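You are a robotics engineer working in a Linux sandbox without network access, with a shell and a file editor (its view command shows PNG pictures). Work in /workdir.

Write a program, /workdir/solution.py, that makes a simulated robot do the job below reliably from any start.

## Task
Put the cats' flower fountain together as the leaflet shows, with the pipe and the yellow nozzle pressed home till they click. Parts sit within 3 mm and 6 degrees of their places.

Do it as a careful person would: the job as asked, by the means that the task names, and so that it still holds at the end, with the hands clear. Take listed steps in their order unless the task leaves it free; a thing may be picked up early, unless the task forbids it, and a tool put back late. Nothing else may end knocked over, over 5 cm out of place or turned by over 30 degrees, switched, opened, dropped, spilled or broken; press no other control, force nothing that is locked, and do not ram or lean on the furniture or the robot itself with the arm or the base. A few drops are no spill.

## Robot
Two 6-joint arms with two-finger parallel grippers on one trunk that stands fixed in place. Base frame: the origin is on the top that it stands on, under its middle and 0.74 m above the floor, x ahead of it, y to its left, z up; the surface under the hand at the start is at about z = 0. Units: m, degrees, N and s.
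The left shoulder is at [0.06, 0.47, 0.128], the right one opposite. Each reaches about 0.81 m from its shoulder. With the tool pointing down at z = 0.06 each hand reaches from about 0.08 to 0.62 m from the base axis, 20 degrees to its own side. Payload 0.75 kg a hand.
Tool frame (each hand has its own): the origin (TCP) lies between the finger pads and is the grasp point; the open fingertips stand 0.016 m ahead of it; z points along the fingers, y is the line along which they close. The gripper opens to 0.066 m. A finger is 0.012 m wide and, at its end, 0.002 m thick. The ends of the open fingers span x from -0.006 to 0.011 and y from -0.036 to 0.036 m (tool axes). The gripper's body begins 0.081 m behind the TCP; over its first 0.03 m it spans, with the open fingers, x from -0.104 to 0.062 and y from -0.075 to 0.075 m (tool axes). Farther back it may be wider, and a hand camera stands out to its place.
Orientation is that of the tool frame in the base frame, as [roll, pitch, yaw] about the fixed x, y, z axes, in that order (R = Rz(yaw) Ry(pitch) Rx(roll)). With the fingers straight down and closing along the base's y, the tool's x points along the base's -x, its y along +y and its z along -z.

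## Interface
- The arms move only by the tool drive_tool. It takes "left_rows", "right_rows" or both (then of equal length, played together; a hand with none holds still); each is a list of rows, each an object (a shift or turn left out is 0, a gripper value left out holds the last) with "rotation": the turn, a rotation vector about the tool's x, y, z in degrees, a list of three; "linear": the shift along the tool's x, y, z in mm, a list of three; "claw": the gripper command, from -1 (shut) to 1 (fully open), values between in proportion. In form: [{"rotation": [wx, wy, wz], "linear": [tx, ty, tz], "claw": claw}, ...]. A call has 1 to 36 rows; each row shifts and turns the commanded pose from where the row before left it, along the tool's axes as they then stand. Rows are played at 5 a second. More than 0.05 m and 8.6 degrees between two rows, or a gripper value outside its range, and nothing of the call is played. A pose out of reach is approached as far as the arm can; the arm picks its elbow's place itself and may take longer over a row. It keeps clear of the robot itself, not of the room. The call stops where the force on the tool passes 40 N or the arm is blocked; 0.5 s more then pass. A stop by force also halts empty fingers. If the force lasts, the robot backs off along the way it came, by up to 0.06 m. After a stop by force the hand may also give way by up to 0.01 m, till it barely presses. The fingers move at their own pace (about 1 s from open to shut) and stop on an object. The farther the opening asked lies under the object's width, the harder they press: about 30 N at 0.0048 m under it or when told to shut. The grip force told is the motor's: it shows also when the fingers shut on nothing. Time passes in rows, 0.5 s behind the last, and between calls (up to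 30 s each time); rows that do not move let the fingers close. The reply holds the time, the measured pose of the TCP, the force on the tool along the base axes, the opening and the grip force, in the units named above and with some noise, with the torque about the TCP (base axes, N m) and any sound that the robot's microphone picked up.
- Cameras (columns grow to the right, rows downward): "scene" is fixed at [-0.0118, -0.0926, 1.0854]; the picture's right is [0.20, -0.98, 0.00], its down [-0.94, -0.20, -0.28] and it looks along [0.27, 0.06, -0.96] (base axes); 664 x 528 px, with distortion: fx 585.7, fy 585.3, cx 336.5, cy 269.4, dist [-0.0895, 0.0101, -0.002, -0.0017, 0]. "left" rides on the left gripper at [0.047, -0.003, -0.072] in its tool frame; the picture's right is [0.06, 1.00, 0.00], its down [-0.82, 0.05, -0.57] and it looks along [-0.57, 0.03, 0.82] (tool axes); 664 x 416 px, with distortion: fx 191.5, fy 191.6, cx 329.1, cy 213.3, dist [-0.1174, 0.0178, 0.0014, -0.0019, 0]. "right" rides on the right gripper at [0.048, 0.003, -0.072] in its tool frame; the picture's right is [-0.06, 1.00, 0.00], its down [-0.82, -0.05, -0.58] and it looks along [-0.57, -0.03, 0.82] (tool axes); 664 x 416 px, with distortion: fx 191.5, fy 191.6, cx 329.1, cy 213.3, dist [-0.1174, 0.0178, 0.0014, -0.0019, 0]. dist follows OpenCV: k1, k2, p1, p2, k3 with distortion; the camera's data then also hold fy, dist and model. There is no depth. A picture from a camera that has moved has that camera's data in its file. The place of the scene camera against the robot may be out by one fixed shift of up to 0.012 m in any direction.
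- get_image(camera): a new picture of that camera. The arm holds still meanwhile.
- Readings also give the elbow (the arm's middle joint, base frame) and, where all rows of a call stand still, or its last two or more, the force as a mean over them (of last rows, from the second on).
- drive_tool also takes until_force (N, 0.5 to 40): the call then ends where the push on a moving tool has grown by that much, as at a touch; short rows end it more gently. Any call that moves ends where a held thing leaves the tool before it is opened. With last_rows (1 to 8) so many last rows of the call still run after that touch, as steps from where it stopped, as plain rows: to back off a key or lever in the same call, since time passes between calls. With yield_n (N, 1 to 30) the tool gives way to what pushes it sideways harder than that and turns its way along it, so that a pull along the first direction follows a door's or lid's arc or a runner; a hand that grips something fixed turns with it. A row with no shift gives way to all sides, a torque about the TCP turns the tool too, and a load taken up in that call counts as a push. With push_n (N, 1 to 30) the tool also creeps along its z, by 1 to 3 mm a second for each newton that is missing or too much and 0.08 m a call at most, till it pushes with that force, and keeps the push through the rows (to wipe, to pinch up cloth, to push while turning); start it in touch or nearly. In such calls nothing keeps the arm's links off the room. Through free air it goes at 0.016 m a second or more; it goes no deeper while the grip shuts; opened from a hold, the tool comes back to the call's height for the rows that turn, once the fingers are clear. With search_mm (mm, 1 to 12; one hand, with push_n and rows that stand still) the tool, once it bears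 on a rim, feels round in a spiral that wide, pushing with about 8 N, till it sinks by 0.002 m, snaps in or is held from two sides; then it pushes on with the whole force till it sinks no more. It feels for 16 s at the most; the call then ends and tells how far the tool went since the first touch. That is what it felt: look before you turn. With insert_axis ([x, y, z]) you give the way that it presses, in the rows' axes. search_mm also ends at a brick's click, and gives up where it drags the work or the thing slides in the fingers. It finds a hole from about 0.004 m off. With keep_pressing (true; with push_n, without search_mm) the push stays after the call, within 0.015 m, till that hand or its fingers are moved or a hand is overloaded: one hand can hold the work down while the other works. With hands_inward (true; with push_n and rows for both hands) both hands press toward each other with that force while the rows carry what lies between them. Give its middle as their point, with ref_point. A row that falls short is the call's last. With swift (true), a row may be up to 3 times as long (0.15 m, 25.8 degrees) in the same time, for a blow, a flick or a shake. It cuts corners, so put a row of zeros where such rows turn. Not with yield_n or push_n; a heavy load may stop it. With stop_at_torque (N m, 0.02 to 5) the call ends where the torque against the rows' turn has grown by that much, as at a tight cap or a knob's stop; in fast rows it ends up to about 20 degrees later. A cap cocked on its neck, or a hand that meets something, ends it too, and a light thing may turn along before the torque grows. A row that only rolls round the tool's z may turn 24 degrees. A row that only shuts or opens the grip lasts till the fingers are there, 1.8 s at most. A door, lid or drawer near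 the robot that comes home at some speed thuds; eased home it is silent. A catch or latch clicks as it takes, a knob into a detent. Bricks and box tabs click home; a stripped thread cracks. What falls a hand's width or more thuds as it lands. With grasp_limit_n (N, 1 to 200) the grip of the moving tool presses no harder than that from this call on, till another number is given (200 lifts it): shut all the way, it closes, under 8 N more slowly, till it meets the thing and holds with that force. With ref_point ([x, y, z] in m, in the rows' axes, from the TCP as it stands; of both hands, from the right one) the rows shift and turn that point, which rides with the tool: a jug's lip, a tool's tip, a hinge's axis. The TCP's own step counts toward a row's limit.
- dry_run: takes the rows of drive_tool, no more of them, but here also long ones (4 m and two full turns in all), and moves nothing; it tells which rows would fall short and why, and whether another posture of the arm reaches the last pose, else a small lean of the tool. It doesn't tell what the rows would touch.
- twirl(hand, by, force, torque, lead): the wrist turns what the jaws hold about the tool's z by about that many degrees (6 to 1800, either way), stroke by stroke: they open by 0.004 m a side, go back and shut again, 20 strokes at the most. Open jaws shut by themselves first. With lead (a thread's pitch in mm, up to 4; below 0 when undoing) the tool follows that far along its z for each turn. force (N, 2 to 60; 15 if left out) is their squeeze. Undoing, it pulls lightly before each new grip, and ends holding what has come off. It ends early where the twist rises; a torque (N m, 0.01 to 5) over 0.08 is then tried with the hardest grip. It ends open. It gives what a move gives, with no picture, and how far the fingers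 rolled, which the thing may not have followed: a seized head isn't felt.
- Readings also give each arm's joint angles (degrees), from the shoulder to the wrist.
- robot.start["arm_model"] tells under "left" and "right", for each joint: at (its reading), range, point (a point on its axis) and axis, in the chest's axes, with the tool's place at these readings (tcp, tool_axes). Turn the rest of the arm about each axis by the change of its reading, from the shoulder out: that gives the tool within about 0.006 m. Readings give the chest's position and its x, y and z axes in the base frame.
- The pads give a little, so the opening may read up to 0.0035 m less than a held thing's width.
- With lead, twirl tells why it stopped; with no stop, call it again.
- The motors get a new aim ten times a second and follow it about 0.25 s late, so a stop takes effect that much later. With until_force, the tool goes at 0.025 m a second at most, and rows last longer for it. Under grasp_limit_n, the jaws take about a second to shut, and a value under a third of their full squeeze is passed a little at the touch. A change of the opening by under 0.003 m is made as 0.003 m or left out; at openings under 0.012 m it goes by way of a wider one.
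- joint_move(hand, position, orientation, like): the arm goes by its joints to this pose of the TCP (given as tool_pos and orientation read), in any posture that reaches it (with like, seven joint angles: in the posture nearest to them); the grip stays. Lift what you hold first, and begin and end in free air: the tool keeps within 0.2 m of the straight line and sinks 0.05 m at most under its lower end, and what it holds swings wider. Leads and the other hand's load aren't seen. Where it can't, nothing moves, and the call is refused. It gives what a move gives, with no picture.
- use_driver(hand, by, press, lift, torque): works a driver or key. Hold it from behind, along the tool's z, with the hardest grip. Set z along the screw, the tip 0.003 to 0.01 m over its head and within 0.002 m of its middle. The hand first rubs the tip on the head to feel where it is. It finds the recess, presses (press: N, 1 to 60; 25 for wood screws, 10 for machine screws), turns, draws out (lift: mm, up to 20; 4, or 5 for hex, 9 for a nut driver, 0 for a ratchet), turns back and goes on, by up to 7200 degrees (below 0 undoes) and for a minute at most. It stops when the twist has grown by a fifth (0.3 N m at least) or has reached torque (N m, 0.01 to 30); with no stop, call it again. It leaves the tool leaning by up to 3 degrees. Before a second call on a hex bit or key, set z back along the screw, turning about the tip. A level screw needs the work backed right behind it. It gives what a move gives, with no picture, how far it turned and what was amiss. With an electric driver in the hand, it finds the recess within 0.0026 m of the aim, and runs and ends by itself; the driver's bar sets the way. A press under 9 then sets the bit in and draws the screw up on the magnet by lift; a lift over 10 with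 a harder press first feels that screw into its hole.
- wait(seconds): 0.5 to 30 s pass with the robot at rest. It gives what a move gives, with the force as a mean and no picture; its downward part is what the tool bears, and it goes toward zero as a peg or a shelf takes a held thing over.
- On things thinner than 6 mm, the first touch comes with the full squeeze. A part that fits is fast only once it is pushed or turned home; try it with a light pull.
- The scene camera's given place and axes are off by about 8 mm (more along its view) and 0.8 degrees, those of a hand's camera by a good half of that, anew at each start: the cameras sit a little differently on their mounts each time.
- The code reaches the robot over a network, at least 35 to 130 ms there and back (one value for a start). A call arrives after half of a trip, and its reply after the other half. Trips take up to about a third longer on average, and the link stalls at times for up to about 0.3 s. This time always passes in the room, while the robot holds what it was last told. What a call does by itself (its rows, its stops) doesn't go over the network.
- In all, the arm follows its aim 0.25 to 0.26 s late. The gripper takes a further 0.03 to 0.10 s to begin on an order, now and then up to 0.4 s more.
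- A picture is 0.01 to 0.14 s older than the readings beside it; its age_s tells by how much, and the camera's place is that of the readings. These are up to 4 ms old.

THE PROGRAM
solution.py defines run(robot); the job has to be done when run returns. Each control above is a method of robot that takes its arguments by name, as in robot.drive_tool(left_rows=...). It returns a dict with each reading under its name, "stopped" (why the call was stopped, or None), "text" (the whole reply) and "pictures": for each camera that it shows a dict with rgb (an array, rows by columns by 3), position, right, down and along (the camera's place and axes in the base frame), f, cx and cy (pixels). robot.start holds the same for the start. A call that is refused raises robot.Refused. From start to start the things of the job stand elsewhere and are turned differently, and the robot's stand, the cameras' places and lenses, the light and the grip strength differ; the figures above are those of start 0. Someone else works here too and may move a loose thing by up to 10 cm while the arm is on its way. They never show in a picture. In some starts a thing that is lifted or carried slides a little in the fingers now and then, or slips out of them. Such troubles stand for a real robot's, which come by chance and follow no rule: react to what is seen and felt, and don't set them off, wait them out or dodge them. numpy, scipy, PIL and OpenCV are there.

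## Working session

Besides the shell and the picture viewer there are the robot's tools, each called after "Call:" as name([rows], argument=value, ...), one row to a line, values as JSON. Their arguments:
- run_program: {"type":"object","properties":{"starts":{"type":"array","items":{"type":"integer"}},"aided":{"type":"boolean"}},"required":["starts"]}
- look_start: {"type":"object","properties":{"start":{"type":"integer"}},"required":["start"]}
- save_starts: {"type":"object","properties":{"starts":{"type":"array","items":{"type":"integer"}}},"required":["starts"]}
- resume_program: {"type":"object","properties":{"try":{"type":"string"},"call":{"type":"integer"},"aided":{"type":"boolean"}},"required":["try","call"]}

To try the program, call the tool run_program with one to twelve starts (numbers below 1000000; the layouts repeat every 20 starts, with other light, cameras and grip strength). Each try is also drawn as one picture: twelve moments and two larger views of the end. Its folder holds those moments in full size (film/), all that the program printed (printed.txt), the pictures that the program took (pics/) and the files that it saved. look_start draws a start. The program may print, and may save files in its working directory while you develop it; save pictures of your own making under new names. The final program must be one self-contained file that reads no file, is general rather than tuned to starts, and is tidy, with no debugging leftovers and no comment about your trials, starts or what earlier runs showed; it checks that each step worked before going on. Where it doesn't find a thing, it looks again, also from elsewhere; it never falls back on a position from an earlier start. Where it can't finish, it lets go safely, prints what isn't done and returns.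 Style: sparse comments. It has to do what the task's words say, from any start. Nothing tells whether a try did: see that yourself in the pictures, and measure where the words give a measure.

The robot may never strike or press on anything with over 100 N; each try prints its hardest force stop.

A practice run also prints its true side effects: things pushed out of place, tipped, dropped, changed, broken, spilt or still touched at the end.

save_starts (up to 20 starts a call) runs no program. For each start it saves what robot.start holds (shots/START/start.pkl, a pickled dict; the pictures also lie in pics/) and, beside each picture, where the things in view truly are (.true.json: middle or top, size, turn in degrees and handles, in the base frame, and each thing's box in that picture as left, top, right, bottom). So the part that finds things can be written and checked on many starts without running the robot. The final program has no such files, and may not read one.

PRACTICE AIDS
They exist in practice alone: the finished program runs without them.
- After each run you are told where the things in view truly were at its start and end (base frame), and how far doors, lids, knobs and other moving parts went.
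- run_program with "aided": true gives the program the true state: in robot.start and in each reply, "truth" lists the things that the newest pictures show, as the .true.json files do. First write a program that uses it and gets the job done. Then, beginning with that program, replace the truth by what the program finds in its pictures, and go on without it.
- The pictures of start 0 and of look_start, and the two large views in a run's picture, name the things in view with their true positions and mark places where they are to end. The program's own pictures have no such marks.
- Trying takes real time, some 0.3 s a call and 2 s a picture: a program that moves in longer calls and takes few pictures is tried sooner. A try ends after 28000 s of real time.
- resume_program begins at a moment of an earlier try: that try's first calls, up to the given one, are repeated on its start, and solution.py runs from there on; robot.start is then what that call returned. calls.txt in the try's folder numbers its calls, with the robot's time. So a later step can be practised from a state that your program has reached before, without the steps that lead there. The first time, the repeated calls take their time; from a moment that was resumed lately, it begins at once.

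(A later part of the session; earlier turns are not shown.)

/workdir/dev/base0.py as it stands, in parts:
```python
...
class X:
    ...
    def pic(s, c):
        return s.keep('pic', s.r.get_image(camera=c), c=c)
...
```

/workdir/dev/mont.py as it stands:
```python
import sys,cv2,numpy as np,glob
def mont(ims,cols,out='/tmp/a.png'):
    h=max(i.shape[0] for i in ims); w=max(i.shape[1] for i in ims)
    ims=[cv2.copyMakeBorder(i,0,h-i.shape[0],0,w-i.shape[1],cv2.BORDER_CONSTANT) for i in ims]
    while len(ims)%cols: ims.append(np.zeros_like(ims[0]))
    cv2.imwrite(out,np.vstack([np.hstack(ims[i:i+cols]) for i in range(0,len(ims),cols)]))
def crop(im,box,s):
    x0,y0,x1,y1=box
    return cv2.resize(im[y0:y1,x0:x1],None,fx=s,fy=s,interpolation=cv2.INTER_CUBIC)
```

View /tmp/a.png

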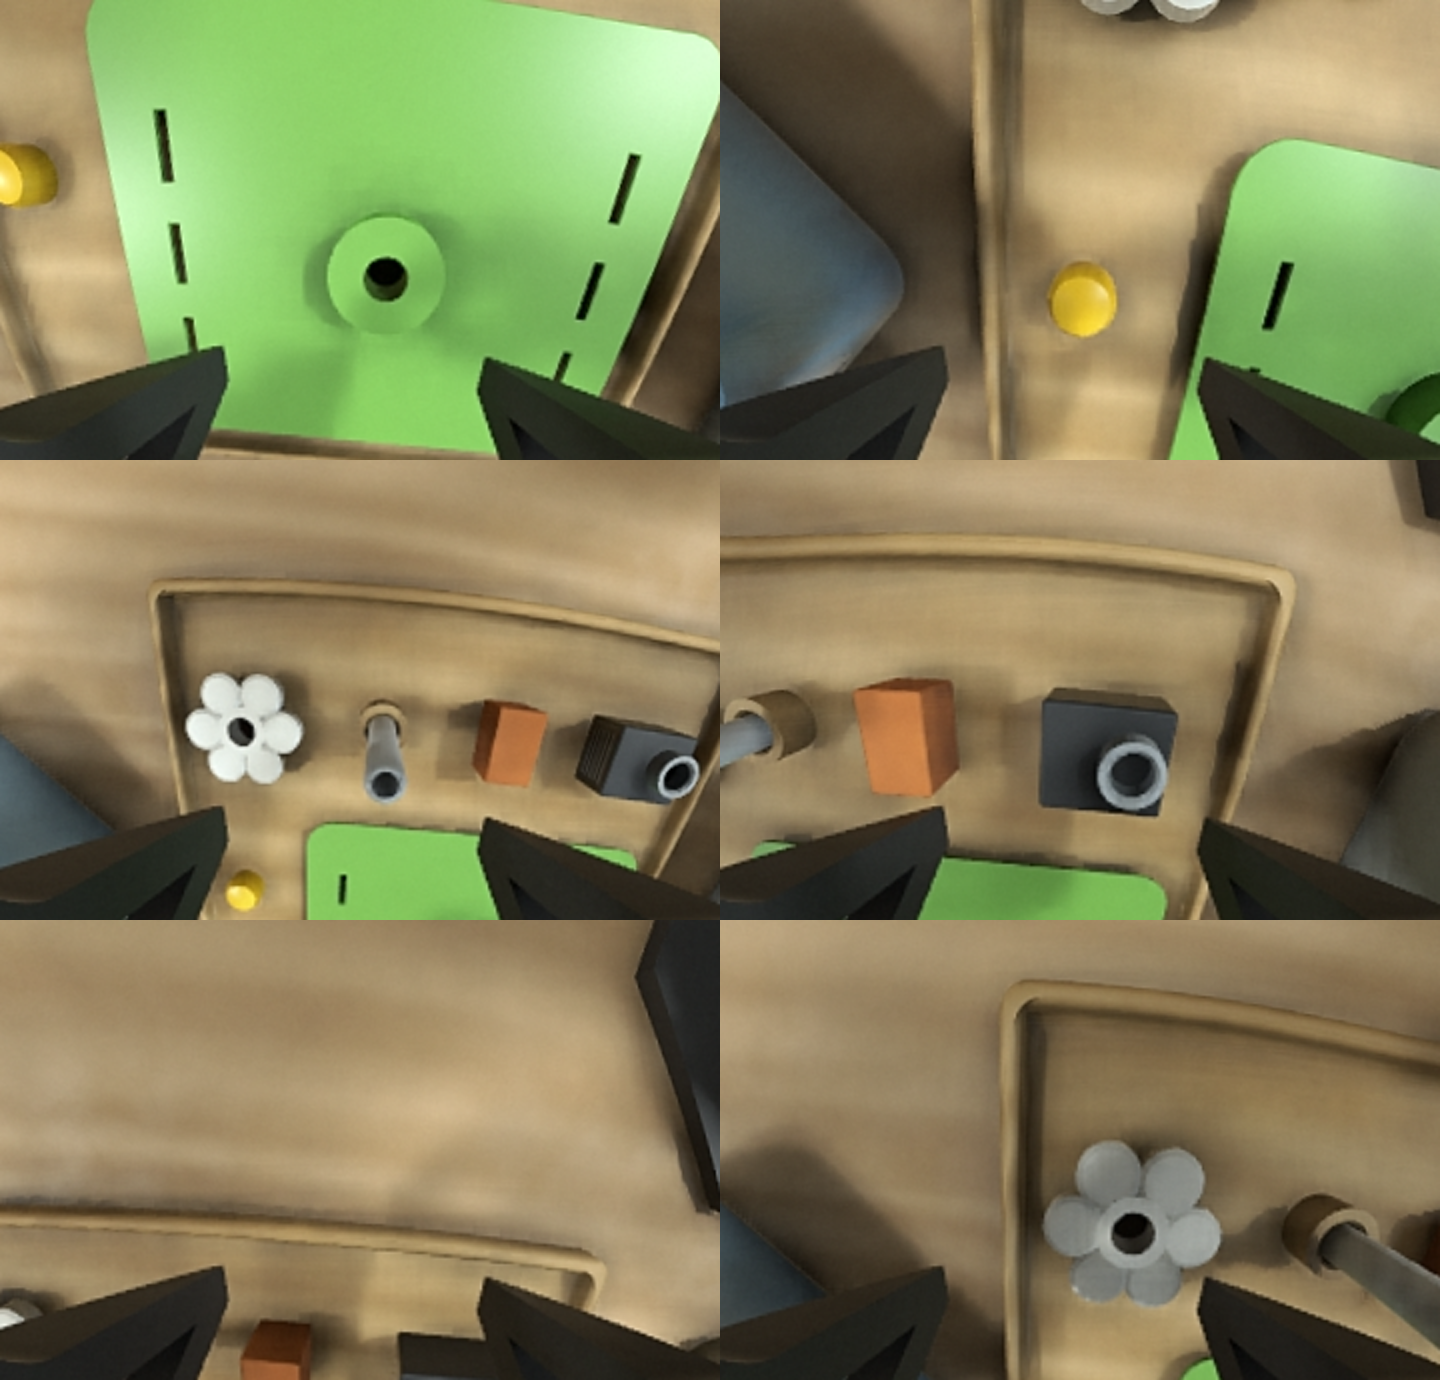

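View /tmp/b.png

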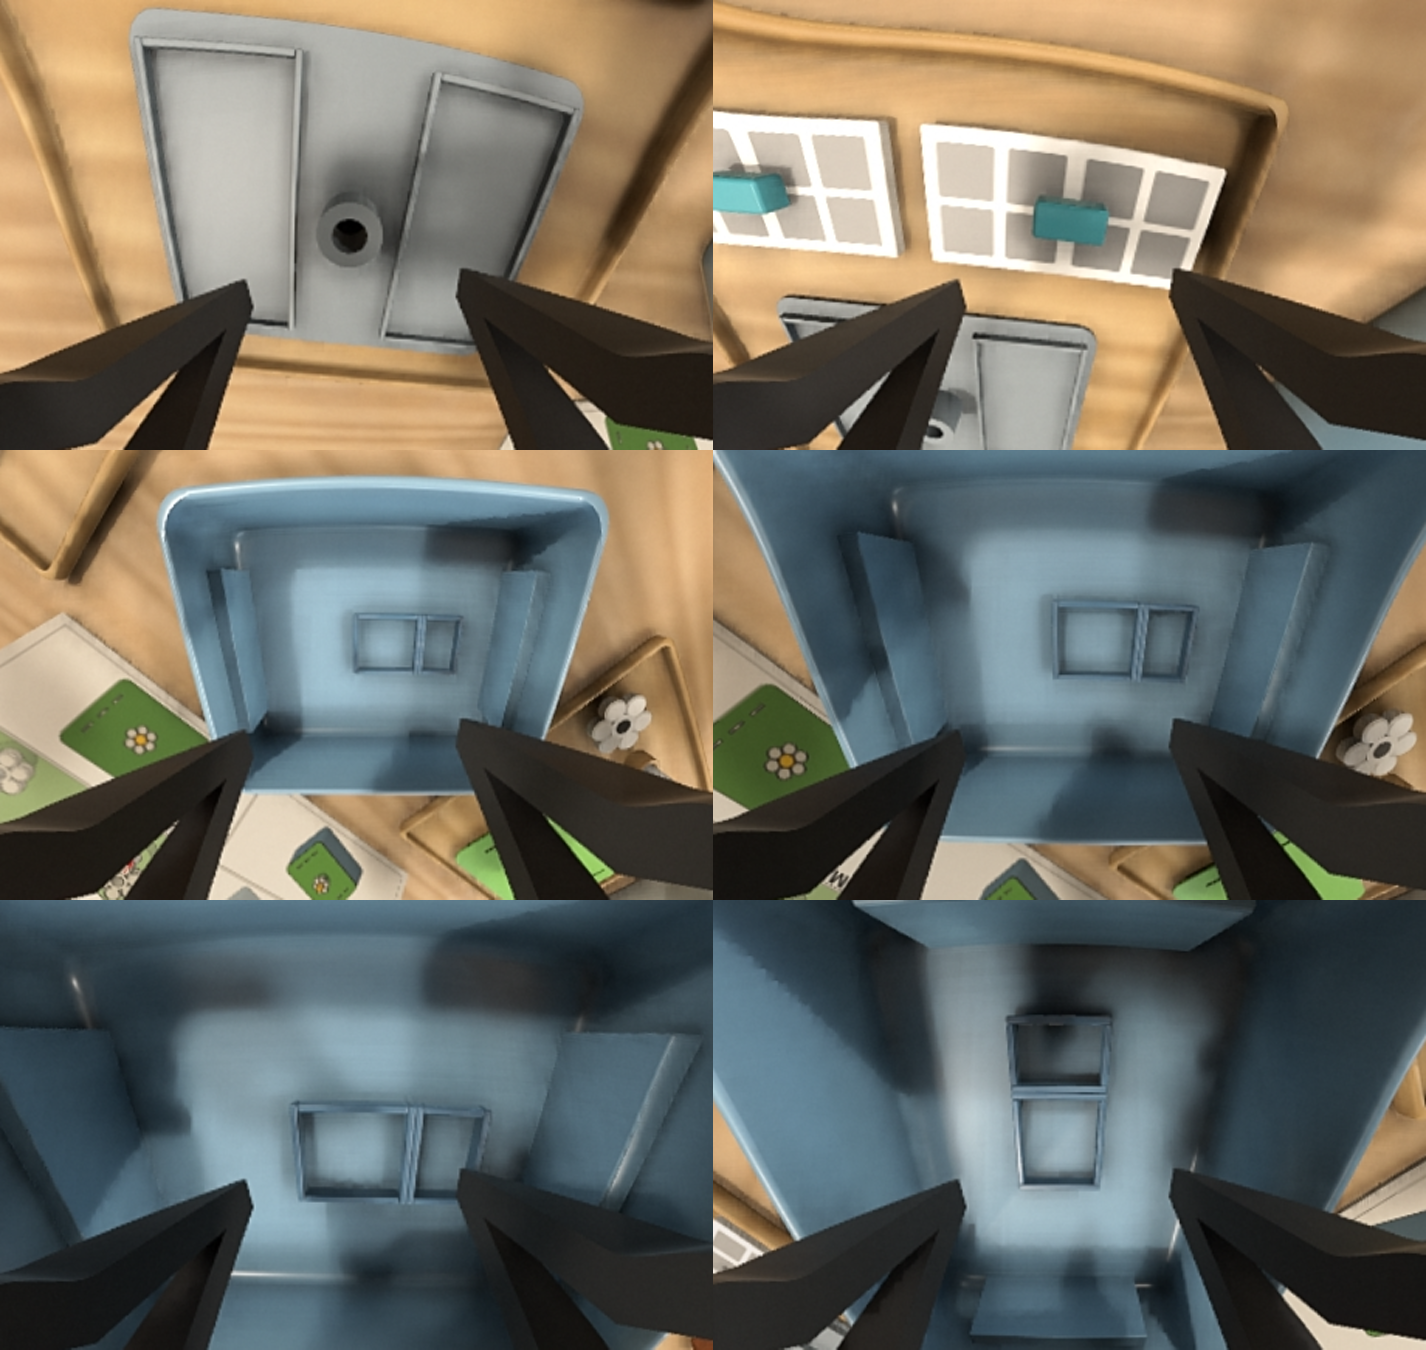

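```bash
cd /workdir/dev && cat > cal.py <<'EOF'
"""Dev tool: parametric edge models + multi-view fit, used to measure the parts."""
import numpy as np, cv2, pickle
from scipy.spatial.transform import Rotation as Rot
from scipy.optimize import least_squares
from mont import *
def T_(R=None,p=None):
    T=np.eye(4)
    if R is not None: T[:3,:3]=R
    if p is not None: T[:3,3]=p
    return T
def Rz(a): return Rot.from_euler('z',a,degrees=True).as_matrix()
def ap(T,P): return P@T[:3,:3].T+T[:3,3]
def ex(v): return T_(Rot.from_rotvec(v[3:]).as_matrix(),v[:3])
inv=np.linalg.inv
class Pic:
    def __init__(s,d):
        s.rgb=d['rgb']; s.f=d['f']; s.fy=d['fy']; s.c=np.array([d['cx'],d['cy']]); s.dist=np.array(d['dist'],float)
        R=np.column_stack([d['right'],d['down'],d['along']]); u,_,vt=np.linalg.svd(R)
        s.T0=T_(u@vt,np.array(d['position'])*1000); s.T=s.T0.copy()
        s.im=cv2.GaussianBlur(s.rgb.astype(np.float32),(0,0),0.6)
    def proj(s,Pc):
        z=np.maximum(Pc[...,2],1e-3); x=Pc[...,0]/z; y=Pc[...,1]/z; r=x*x+y*y; k1,k2,p1,p2,k3=s.dist
        g=1+r*(k1+r*(k2+r*k3))
        return np.stack([(x*g+2*p1*x*y+p2*(r+2*x*x))*s.f,(y*g+p1*(r+2*y*y)+2*p2*x*y)*s.fy],-1)+s.c
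    def ray(s,uv):
        K=np.array([[s.f,0,s.c[0]],[0,s.fy,s.c[1]],[0,0,1]])
        q=cv2.undistortPointsIter(np.array(uv,float).reshape(-1,1,2),K,s.dist,None,None,(3,100,1e-9)).reshape(-1,2)
        return np.column_stack([q,np.ones(len(q))])
    def rect(s,Tobj,z,ext,res,Tc=None):
        Tc=s.T if Tc is None else Tc
        xs=np.arange(ext[0],ext[1],res); ys=np.arange(ext[3],ext[2],-res)
        X,Y=np.meshgrid(xs,ys); P=np.stack([X,Y,np.full_like(X,z)],-1)
        uv=s.proj(ap(inv(Tc)@Tobj,P)).astype(np.float32)
        return cv2.remap(s.rgb,uv[...,0],uv[...,1],cv2.INTER_CUBIC)[...,::-1].copy()
def load(run):
    log=pickle.load(open(f'/workdir/runs/{run}/log.pkl','rb')); out=[]; last=None
    for kind,kw,rep in log:
        if 'time_s' in rep: last=rep
        if kind=='pic':
            p=Pic(rep['pictures'][kw['c']]); p.cam=kw['c']; p.read=last; p.truth=rep.get('truth'); out.append(p)
    return out,log
def tool(rep,h): return T_(Rot.from_euler('xyz',rep[h+'_orientation'],degrees=True).as_matrix(),np.array(rep[h+'_tool_pos'])*1000)
EOF
python3 -c "
from cal import *
pics,log=load('004_start0')
for i,p in enumerate(pics):
    M=inv(tool(p.read,p.cam))@p.T0
    print(i,p.cam,p.read[p.cam+'_tool_pos'],np.round(M[:3,3],1),np.round(Rot.from_matrix(M[:3,:3]).as_euler('xyz',degrees=True),2))
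print(pics[5].truth if isinstance(pics[5].truth,list) and 0 else str(pics[5].truth)[:600])
"
```

```text
0 left [0.5554, 0.0898, 0.2459] [ 48.2  -3.6 -70.3] [-35.15  -0.14  86.71]
1 left [0.5854, 0.0531, 0.2318] [ 48.5  -3.4 -70.6] [-3.517e+01 -4.000e-02  8.668e+01]
2 left [0.5849, 0.0004, 0.2305] [ 48.4  -3.4 -70.6] [-3.514e+01 -6.000e-02  8.667e+01]
3 left [0.55, 0.0964, 0.1589] [ 48.9  -3.3 -70.7] [-3.509e+01 -2.000e-02  8.665e+01]
4 left [0.3832, 0.2779, 0.164] [ 49.   -3.6 -70.7] [-3.498e+01  1.000e-02  8.662e+01]
5 left [0.4021, 0.2761, 0.0863] [ 48.9  -3.8 -70. ] [-3.513e+01 -2.000e-02  8.666e+01]
6 left [0.3746, 0.1413, 0.0609] [ 48.3  -4.  -70.5] [-3.517e+01  4.000e-02  8.657e+01]
7 left [0.3018, 0.2357, 0.1382] [ 48.7  -3.3 -70.5] [-3.510e+01  1.000e-02  8.666e+01]
8 left [0.2674, 0.2078, 0.1336] [ 48.5  -3.4 -70.8] [-3.512e+01  5.000e-02  8.664e+01]
9 left [0.267, 0.3347, 0.136] [ 48.8  -3.8 -70.7] [-3.513e+01  7.000e-02  8.667e+01]
10 left [0.2632, 0.3369, 0.0785] [ 48.6  -3.7 -70.6] [-35.13  -0.    86.66]
11 left [0.2335, 0.3363, 0.0691] [ 48.7  -3.6 -70.6] [-35.08   0.09  86.68]
12 left [0.2007, 0.3029, 0.0684] [ 48.8  -3.6 -70.6] [-3.516e+01  1.000e-02  8.663e+01]
13 left [0.2752, 0.1321, 0.0644] [ 48.7  -3.5 -70.4] [-3.509e+01  5.000e-02  8.669e+01]
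14 right [0.3876, -0.3782, 0.1531] [ 47.1   3.9 -71.1] [-3.510e+01  3.000e-02  9.347e+01]
15 right [0.4007, -0.3752, 0.0841] [ 47.5   4.2 -71.1] [-3.510e+01  6.000e-02  9.348e+01]
16 right [0.3318, -0.3791, 0.0774] [ 48.    4.  -71.4] [-3.508e+01  6.000e-02  9.358e+01]
17 right [0.282, -0.2936, 0.0741] [ 47.5   3.9 -71.4] [-3.509e+01  3.000e-02  9.356e+01]
18 right [0.2428, -0.2931, 0.0708] [ 47.6   3.8 -71.3] [-3.508e+01  5.000e-02  9.359e+01]
19 right [0.3893, -0.0481, 0.1705] [ 47.    4.2 -71.5] [-3.510e+01  9.000e-02  9.355e+01]
20 right [0.3907, -0.0474, 0.1722] [ 47.5   3.7 -71.4] [-3.507e+01  8.000e-02  9.335e+01]
21 right [0.3923, -0.0354, 0.1184] [ 47.4   4.  -71.2] [-3.517e+01 -4.000e-02  9.351e+01]
22 right [0.3711, -0.0344, 0.0627] [ 47.6   3.6 -71.2] [-3.521e+01  7.000e-02  9.356e+01]
23 right [0.3701, -0.0361, 0.128] [ 47.8   4.1 -71.6] [-3.513e+01 -3.000e-02  9.351e+01]
24 right [0.3706, -0.0349, 0.1316] [ 47.6   3.6 -71.5] [-3.510e+01  8.000e-02  9.357e+01]
25 right [0.3714, -0.0332, 0.0844] [ 47.6   3.9 -71.1] [-3.510e+01  8.000e-02  9.348e+01]
[{'name': 'fountain basin', 'centre': [0.378, -0.045, 0.043], 'size': [0.2, 0.16, 0.086], 'yaw': 136.0, 'tilt': 0, 'foot_top_z': [0.0, 0.086]}, {'name': 'fountain pump', 'centre': [0.248, 0.338, 0.026], 'size': [0.04, 0.034, 0.041], 'yaw': -88.0, 'tilt': 0, 'foot_top_z': [0.005, 0.046]}, {'name': 'intake sponge', 'centre': [0.25, 0.271, 0.02], 'size': [0.022, 0.034, 0.03], 'yaw': -88.0, 'tilt': 0, 'foot_top_z': [0.005, 0.035]}, {'name': 'filter holder', 'centre': [0.392, -0.378, 0.019], 'size': [0.187, 0.147, 0.027], 'yaw': -96.0, 'tilt': 0, 'foot_top_z': [0.005, 0.032]}, {'name': 'carbon filt
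```

```bash
cd /workdir/dev && cat >> cal.py <<'EOF'

def outline(cx,cy,hx,hy,r,n):
    """n=(points per x side, per y side, per corner)"""
    P=[];N=[]
    for k,(sx,sy) in enumerate([(1,1),(-1,1),(-1,-1),(1,-1)]):
        if n[2]:
            a=(k+(np.arange(n[2])+.5)/n[2])*np.pi/2; d=np.column_stack([np.cos(a),np.sin(a)])
            P.append(np.array([sx*(hx-r),sy*(hy-r)])+r*d);N.append(d)
        m=n[k%2]
        if m:
            t=((np.arange(m)+.5)/m*2-1)*0.92
            if k%2==0: P.append(np.column_stack([-sx*t*(hx-r),np.full(m,sy*hy)]));N.append(np.tile([0,sy],(m,1)))
            else: P.append(np.column_stack([np.full(m,sx*hx),-sy*t*(hy-r)]));N.append(np.tile([sx,0],(m,1)))
    return np.vstack(P)+[cx,cy],np.vstack(N).astype(float)
def prism(cx,cy,hx,hy,r,z0,z1,use,key,solid=True,step=3.0): return dict(g=np.array([cx,cy,hx,hy,r,z0,z1],float),use=use,key=key,solid=solid,step=step)
def cyl(cx,cy,r,z0,z1,use,key,**k): return prism(cx,cy,r,r,r,z0,z1,use,key,**k)
def edges(prs,eye,ref=None):
    """use: s silhouette top, c crease top, b bottom, v verticals, h hole outline, o whole top outline"""
    out=[]
    for i,pr in enumerate(prs):
        cx,cy,hx,hy,r,z0,z1=pr['g']; g0=(ref or prs)[i]['g']; st=pr['step']
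        n=(int(2*(g0[2]-g0[4])/st+.5),int(2*(g0[3]-g0[4])/st+.5),max(2,int(g0[4]*1.57/min(st,1.5)+.5)) if g0[4]>0 else 0)
        p,nn=outline(cx,cy,hx,hy,r,n); p0,_=outline(*g0[:5],n)
        front=((eye[:2]-p0)*nn).sum(1)>0
        tan=np.column_stack([-nn[:,1],nn[:,0],0*nn[:,0]]); n3=np.column_stack([nn,0*nn[:,0]])
        def add(m,z,key): out.append((np.column_stack([p,np.full(len(p),z)])[m],tan[m],n3[m],[key]*m.sum(),[i]*m.sum()))
        u=pr['use']
        if 's' in u: add(~front,z1,pr['key'])
        if 'c' in u: add(front,z1,'any')
        if 'b' in u: add(front,z0,pr['key'])
        if 'o' in u: add(front|True,z1,pr['key'])
        if 'v' in u:
            m=max(2,int((g0[6]-g0[5])/st)); zz=z0+(z1-z0)*(np.arange(m)+.5)/m
            C=np.array([[sx*(hx-r)+cx,sy*(hy-r)+cy] for sx in (1,-1) for sy in (1,-1)]); d=C-eye[:2]
            C0=np.array([[sx*(g0[2]-g0[4])+g0[0],sy*(g0[3]-g0[4])+g0[1]] for sx in (1,-1) for sy in (1,-1)]); d0=C0-eye[:2]
            mid=g0[:2]-eye[:2]
            if abs(mid[0])>g0[2]+1 or abs(mid[1])>g0[3]+1:
                ang=np.arctan2(mid[0]*d0[:,1]-mid[1]*d0[:,0],d0@mid)
                for sg in (1,-1):
                    j=np.argmax(sg*ang); a=np.arctan2(d0[j,1],d0[j,0])+sg*(np.pi/2+np.arcsin(min(1,g0[4]/np.linalg.norm(d0[j]))))
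                    e=np.array([np.cos(a),np.sin(a)]); q=C[j]+r*e
                    out.append((np.column_stack([np.tile(q,(m,1)),zz]),np.tile([0,0,1.],(m,1)),np.tile([*e,0],(m,1)),[pr['key']]*m,[i]*m))
    return [np.concatenate([np.asarray(o[k]) for o in out if len(o[0])]) for k in range(5)]
def hidden(P,eye,prs,shrink=0.4):
    h=np.zeros(len(P),bool); d=eye-P
    a=np.arange(16)*np.pi/8; n2=np.column_stack([np.cos(a),np.sin(a)])
    Np=np.vstack([np.column_stack([n2,0*a]),[0,0,1],[0,0,-1]])
    for pr in prs:
        cx,cy,hx,hy,r,z0,z1=pr['g']
        off=np.r_[n2@[cx,cy]+abs(n2)@[hx-r,hy-r]+r,z1,-z0]
        if pr['solid']=='well':
            q=P+d*((z1-P[:,2])/d[:,2])[:,None]
            h|=(P[:,2]<z1-5)&((P[:,:2]@n2.T<off[:16]).all(1))&((q[:,:2]@n2.T>off[:16]-2).any(1))
        elif pr['solid']:
            num=off-shrink-P@Np.T; den=d@Np.T; t=num/np.where(abs(den)<1e-9,1e-9,den)
            h|=np.maximum(0,np.where(den<0,t,0).max(1))<np.minimum(1,np.where(den>=0,t,1).min(1))
    return h
KEYS={'blue':(-1,0,1,.25),'green':(-1,1,0,.25),'orange':(1,-1,0,.12),'yellow':(0,1,-1,.25),'light':(1/3,1/3,1/3,.15),'dark':(-1/3,-1/3,-1/3,.15),'grey':(-1,0,1,.15),'any':(0,0,0,1)}
def samp(im,uv): 
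    sh=uv.shape[:-1]; u=uv.reshape(-1,sh[-1],2).astype(np.float32)
    return cv2.remap(im,u[...,0],u[...,1],cv2.INTER_CUBIC,borderMode=cv2.BORDER_REPLICATE).reshape(*sh,-1)
def fingers(pic):
    if not hasattr(pic,'fm'):
        g=pic.im.max(2); m=(g<75).astype(np.uint8); m[:160]=0; m=cv2.morphologyEx(m,cv2.MORPH_OPEN,np.ones((3,3)))
        f=np.zeros_like(m); h,w=m.shape
        cv2.fillPoly(f,[np.array([[0,195],[150,198],[262,168],[270,190],[225,416],[0,416]]),np.array([[664,195],[520,198],[388,168],[384,190],[440,416],[664,416]])],1)
        pic.fm=f>0
    return pic.fm
def view(pic,Tco,prs,others=()):
    eye=inv(Tco)[:3,3]; P,Tn,N,key,idx=edges(prs,eye)
    uv=pic.proj(ap(Tco,P)); t=pic.proj(ap(Tco,P+.1*Tn))-uv; L=np.linalg.norm(t,axis=1); n=np.column_stack([t[:,1],-t[:,0]])/np.maximum(L,1e-9)[:,None]
    o=pic.proj(ap(Tco,P+.1*N))-uv; n*=np.sign((o*n).sum(1))[:,None]
    h,w=pic.rgb.shape[:2]
    ok=(ap(Tco,P)[:,2]>10)&(uv[:,0]>4)&(uv[:,0]<w-5)&(uv[:,1]>4)&(uv[:,1]<h-5)&~hidden(P,eye,prs)
    for T2,p2 in others:
        M=inv(T2)@Tco; ok&=~hidden(ap(M,P),inv(T2)[:3,3],p2)
    ui=np.clip(uv.round().astype(int),0,[w-1,h-1]); 
    if pic.cam!='scene': ok&=~fingers(pic)[ui[:,1],ui[:,0]]
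    return P,uv,n,key,ok,eye
def response(pic,uv,n,key,L):
    s=np.arange(-L-2,L+2.01,.5); t=np.column_stack([-n[:,1],n[:,0]])
    pr=sum(samp(pic.im,uv[:,None]+s[None,:,None]*n[:,None]+k*t[:,None]) for k in (-1,0,1))/3
    g=np.linalg.norm(pr[:,5:-3]-pr[:,3:-5],axis=2)
    K=np.array([KEYS[k] for k in key]); f=(np.log(np.maximum(pr,0)+10)*K[:,None,:3]).sum(2)
    gate=np.clip((f[:,1:-7]-f[:,7:-1])/K[:,3:],0,1); gate[key=='any']=1
    return s[4:-4],g,gate
def measure(pic,uv,n,key,L,gmin=4):
    s,g,gate=response(pic,uv,n,key,L)
    pk=np.zeros_like(g); pk[:,1:-1]=(g[:,1:-1]>=g[:,2:])&(g[:,1:-1]>g[:,:-2])&(g[:,1:-1]>gmin)
    sc=pk*np.sqrt(g)*gate*np.exp(-.5*(s/(.7*L))**2); j=np.clip(sc.argmax(1),1,len(s)-2); i=np.arange(len(j))
    a,b,c=g[i,j-1],g[i,j],g[i,j+1]; d=s[j]+.25*(a-c)/np.minimum(a-2*b+c,-1e-6)
    return np.clip(d,-L,L),(sc[i,j]>0)*gate[i,j]*np.minimum(1,b/15)
def coarse(pic,objs,span=24):
    """turn the camera so that the models' edges best meet the picture's"""
    V=[view(pic,inv(pic.T)@T,prs) for T,prs in objs]
    uv=np.vstack([v[1][v[4]] for v in V]);n=np.vstack([v[2][v[4]] for v in V]);key=np.concatenate([v[3][v[4]] for v in V])
    m=np.flatnonzero(key!='any'); m=m[::max(1,len(m)//250)]; uv,n,key=uv[m],n[m],key[m]
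    s,g,gate=response(pic,uv,n,key,45); r=cv2.GaussianBlur((np.minimum(g/20,1)*gate).astype(np.float32),(17,1),3)
    rays=pic.ray(uv); A=np.radians(np.arange(-7,7.1,.5)); best=(-1,None)
    for c in np.radians(np.arange(-6,6.1,1)):
        rv=np.array([[a,b,c] for a in A for b in A]); R=Rot.from_rotvec(rv).as_matrix()
        d=((pic.proj(np.einsum('kij,nj->kni',R,rays))-uv)*n).sum(2)
        sc=r[np.arange(len(uv))[None],np.clip(((d-s[0])*2).round().astype(int),0,len(s)-1)].mean(1)
        if sc.max()>best[0]: best=(sc.max(),R[sc.argmax()])
    pic.T=pic.T@T_(best[1].T); return best[0]
def draw(pic,objs,scale=3,box=None):
    im=cv2.resize(pic.rgb[...,::-1],None,fx=scale,fy=scale,interpolation=cv2.INTER_CUBIC); U=[]
    for k,(T,prs) in enumerate(objs):
        P,uv,n,key,ok,_=view(pic,inv(pic.T)@T,prs,[(inv(pic.T)@t,p) for j,(t,p) in enumerate(objs) if j!=k])
        for u in uv[ok]: cv2.circle(im,tuple((((u+.5)*scale-.5)*16).astype(int)),14,(255,0,255),-1,cv2.LINE_AA,4)
        U.append(uv[ok])
    U=np.vstack(U)
    if box is None: box=np.r_[np.maximum(U.min(0)-8,0),U.max(0)+8].astype(int)
    return im[box[1]*scale:box[3]*scale,box[0]*scale:box[2]*scale]
def fit(pics,world,models,par,free,Ls=(6,4,3,2,2),sig=(8,.1),osig=(.4,.006),verbose=True):
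    """world: {label:(model name,T)}; pic.objs: labels"""
    labs=sorted({l for p in pics for l in p.objs}); W0={l:world[l][1].copy() for l in labs}; par0=dict(par)
    for L in Ls:
        obs=[]
        for ip,p in enumerate(pics):
            for l in p.objs:
                prs=models[world[l][0]](par)
                P,uv,n,key,ok,eye=view(p,inv(p.T)@world[l][1],prs,[(inv(p.T)@world[o][1],models[world[o][0]](par)) for o in p.objs if o!=l])
                if ok.sum()<3: continue
                d,w=measure(p,uv[ok],n[ok],key[ok],L)
                obs.append((ip,l,prs,eye,ok,uv[ok]+d[:,None]*n[ok],n[ok],w))
        nc=len(pics);no=len(labs)
        def unpack(x):
            q=dict(par); q.update({k:par[k]+x[6*nc+3*no+i] for i,k in enumerate(free)})
            return [p.T@ex(x[6*i:6*i+6]*[1,1,1,.01,.01,.01]) for i,p in enumerate(pics)],{l:world[l][1]@ex(np.array([x[6*nc+3*i],x[6*nc+3*i+1],0,0,0,.01*x[6*nc+3*i+2]])) for i,l in enumerate(labs)},q
        cache={}
        def res(x):
            C,W,q=unpack(x); r=[]; kq=tuple(x[6*nc+3*no:])
            for io,(ip,l,prs,eye,ok,u,n,w) in enumerate(obs):
                m=models[world[l][0]](q); kk=(io,np.concatenate([a['g'] for a in m]).tobytes())
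                if kk not in cache: cache[kk]=edges(m,eye,prs)[0][ok]
                r.append(w*((pics[ip].proj(ap(inv(C[ip])@W[l],cache[kk]))-u)*n).sum(1))
            r=np.concatenate(r); res.n=len(r); s=max(.3,L/6); r=np.sign(r)*s*np.sqrt(np.log1p((r/s)**2))/.5
            pr=[]
            for c,p in zip(C,pics): D=inv(p.T0)@c; pr+=[D[:3,3]/sig[0],Rot.from_matrix(D[:3,:3]).as_rotvec()/sig[1]]
            for l in labs: D=inv(W0[l])@W[l]; pr+=[D[:2,3]/osig[0],[np.arctan2(D[1,0],D[0,0])/osig[1]]]
            pr.append([(q[k]-par0[k])/5 for k in free])
            return np.concatenate([r]+pr)
        x=np.zeros(6*nc+3*no+len(free))
        sol=least_squares(res,x,max_nfev=8,diff_step=None,method='trf',x_scale=1.0)
        C,W,q=unpack(sol.x); par.update(q)
        for p,c in zip(pics,C): p.T=c
        for l in labs: world[l]=(world[l][0],W[l])
    sd=np.sqrt(np.diag(np.linalg.inv(sol.jac.T@sol.jac)))
    if verbose: print('median |r|',np.round(np.median(abs(sol.fun[:res.n]))*.5,3),' '.join(f'{k}={par[k]:.2f}({sd[6*nc+3*no+i]:.2f})' for i,k in enumerate(free)))
def truth_world(truth):
    names={'fountain basin':'basin','fountain pump':'pump','intake sponge':'sponge','filter holder':'holder','carbon filter':'filter','fountain cover':'cover','fountain flower':'flower','riser pipe':'pipe','yellow nozzle':'nozzle'}
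    W={}
    for t in truth:
        if t['name'] in names:
            n=names[t['name']]; l=n if n not in W else n+'2'
            W[l]=(n,T_(Rz(t['yaw']),[t['centre'][0]*1000,t['centre'][1]*1000,t['foot_top_z'][0]*1000]))
    return W
def err(p):
    Tt=tool(p.read,p.cam); D=p.T@inv(p.T0); return np.round(ap(D,Tt[:3,3])-Tt[:3,3],1),np.round(Rot.from_matrix(D[:3,:3]).as_rotvec(degrees=True),2),np.round(p.T[:3,3]-p.T0[:3,3],1)
PAR=dict(c_r=12,c_z=10,c_hub=18,c_hole=7,c_sx=85,c_sy=40,c_sw=2,c_sl=12,c_top=28,
 h_x=93.5,h_y=73.5,h_r=9,h_z=3,h_hub=13,h_hole=7,h_top=27,h_px=58,h_phx=31,h_phy=63,h_pz=8,
 f_z=8,f_hx=7,f_hy=15,f_top=24,p_z=30,p_sx=-8,p_so=9.5,p_si=6.5,p_top=41,
 w_R=19,w_r=9.5,w_z=16,w_hub=10,w_hole=6.5,w_top=18,n_r=11,n_z=18,i_r=6,i_in=4,
 b_r=15,b_z=85,b_x=100,b_y=80,b_ax=8,b_ahx=23,b_hy=20,b_bx=46,b_bhx=14,b_fz=8,b_lx=88,b_ly=48,b_lz=55)
MOD=dict(
 cover=lambda q:[prism(0,0,100,80,q['c_r'],0,q['c_z'],'s','green',step=4),cyl(0,0,q['c_hub'],q['c_z'],q['c_top'],'c','any'),cyl(0,0,q['c_hole'],0,q['c_top'],'o','dark',solid=False)]+[prism(sx*q['c_sx'],k*q['c_sy'],q['c_sw'],q['c_sl'],0,0,q['c_z'],'o','dark',solid=False) for sx in (1,-1) for k in (-1,0,1)],
 holder=lambda q:[prism(0,0,q['h_x'],q['h_y'],q['h_r'],0,q['h_z'],'sb','grey',step=4),cyl(0,0,q['h_hub'],q['h_z'],q['h_top'],'sc','any'),cyl(0,0,q['h_hole'],0,q['h_top'],'o','dark',solid=False)],
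 filter=lambda q:[prism(0,0,28,60,0,0,q['f_z'],'sb','grey'),prism(0,0,q['f_hx'],q['f_hy'],0,q['f_z'],q['f_top'],'sbcv','green',step=2)],
 pump=lambda q:[prism(0,0,20,17,0,0,q['p_z'],'sbcv','dark',step=2),cyl(q['p_sx'],0,q['p_so'],q['p_z'],q['p_top'],'o','light'),cyl(q['p_sx'],0,q['p_si'],0,q['p_top'],'o','dark',solid=False)],
 sponge=lambda q:[prism(0,0,11,17,0,0,30,'sbcv','orange',step=2)],
 flower=lambda q:[cyl(q['w_R']*np.cos(a),q['w_R']*np.sin(a),q['w_r'],q['w_z']-4,q['w_z'],'s','grey') for a in np.arange(6)*np.pi/3]+[cyl(0,0,q['w_hub'],0,q['w_top'],'','any'),cyl(0,0,q['w_hole'],0,q['w_top'],'o','dark',solid=False)],
 nozzle=lambda q:[cyl(0,0,q['n_r'],0,q['n_z'],'sbv','yellow')],
 pipe=lambda q:[cyl(0,0,q['i_r'],25,98,'sv','grey'),cyl(0,0,q['i_in'],0,98,'o','dark',solid=False)],
 basin=lambda q:[prism(0,0,q['b_x'],q['b_y'],q['b_r'],0,q['b_z'],'s','blue',solid='well',step=4)])
EOF
cat > c1.py <<'EOF'
from cal import *
pics,log=load('004_start0'); W=truth_world(log[0][2]['truth'])
if 'filter2' not in W: print(W.keys())
par=dict(PAR)
S=pics[4:12]+[pics[13]]
for p in S:
    p.objs=['cover','pump','sponge','flower','nozzle','pipe']
    print(round(coarse(p,[(W[l][1],MOD[W[l][0]](par)) for l in p.objs]),2),*err(p))
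fit(S,W,MOD,par,[],Ls=(8,6))
fit(S,W,MOD,par,[k for k in par if k[0] in 'cpwni'],Ls=(6,4,3,2,2))
for p in S: print(p.read['left_tool_pos'],*err(p))
ob=lambda p:[(W[l][1],MOD[W[l][0]](par)) for l in p.objs]
mont([draw(pics[5],ob(pics[5]),3,(180,0,510,215)),draw(pics[8],ob(pics[8]),3,(180,50,510,265)),draw(pics[10],ob(pics[10]),5,(195,90,393,190)),draw(pics[13],ob(pics[13]),5,(300,95,498,195))],2)
pickle.dump(par,open('par.pkl','wb'))
EOF
time python3 c1.py
```

```text
0.29 [-0.5 -1.6 -0.4] [-2.6   0.35  1.84] [0. 0. 0.]
0.27 [0.4 0.8 0.4] [-3.06 -0.65  5.17] [0. 0. 0.]
0.34 [-2.3 -2.6 -1.6] [-3.64  1.78  2.41] [0. 0. 0.]
0.3 [-1.7 -2.4 -1.2] [-3.04  1.31  1.6 ] [0. 0. 0.]
0.38 [-1.2 -0.9 -0.8] [-2.78  0.82  2.98] [0. 0. 0.]
0.34 [-0.5 -2.4 -0.4] [-3.57  0.29  2.38] [0. 0. 0.]
0.36 [-0.5 -1.6 -0.4] [-3.77  0.3   3.46] [0. 0. 0.]
0.4 [-0.5 -1.6 -0.4] [-3.74  0.28  3.49] [0. 0. 0.]
0.32 [-0.6 -0.1 -0.5] [-2.95  0.35  4.05] [0. 0. 0.]
median |r| 0.328 
median |r| 0.155 c_r=16.27(0.21) c_z=10.20(0.16) c_hub=19.09(0.06) c_hole=6.97(0.05) c_sx=78.24(0.04) c_sy=36.14(0.13) c_sw=1.86(0.03) c_sl=11.05(0.11) c_top=28.11(0.14) p_z=29.82(0.12) p_sx=-7.94(0.06) p_so=9.95(0.04) p_si=6.52(0.05) p_top=40.89(0.15) w_R=18.57(0.08) w_r=9.52(0.07) w_z=16.95(0.20) w_hub=10.00(5.00) w_hole=6.62(0.04) w_top=18.29(0.18) n_r=10.72(0.06) n_z=14.05(0.24) i_r=6.16(0.03) i_in=3.85(0.06)
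[0.3832, 0.2779, 0.164] [0.1 0.3 4.5] [-3.45  0.32  1.92] [0.5 2.9 4.9]
[0.4021, 0.2761, 0.0863] [-0.2  0.2  4.4] [-3.02  0.53  2.67] [0.6 1.6 5. ]
[0.3746, 0.1413, 0.0609] [-2.5  4.6  9. ] [-7.51  1.05  2.66] [-1.2 11.7 10. ]
[0.3018, 0.2357, 0.1382] [-2.  -1.6  4.3] [-3.03  1.38  2.5 ] [-0.2  0.1  5.6]
[0.2674, 0.2078, 0.1336] [-3.2 -1.4  4.3] [-2.86  1.76  2.51] [-0.9  0.1  5.9]
[0.267, 0.3347, 0.136] [-1.8 -1.2  3.5] [-3.21  0.77  2.45] [-0.7  0.7  4.3]
[0.2632, 0.3369, 0.0785] [-2.  -1.1  4.2] [-2.84  0.66  2.95] [-1.  -0.2  4.9]
[0.2335, 0.3363, 0.0691] [-2.2 -1.7  3.7] [-2.84  0.82  2.99] [-1.  -0.7  4.6]
[0.2752, 0.1321, 0.0644] [-2.6 -0.7  4.8] [-2.58  1.7   3.01] [-0.4 -0.1  6.4]/workdir/dev/cal.py:119: RuntimeWarning: invalid value encountered in cast
  ui=np.clip(uv.round().astype(int),0,[w-1,h-1]);

real	0m35.322s
user	0m42.809s
sys	0m0.844s
```

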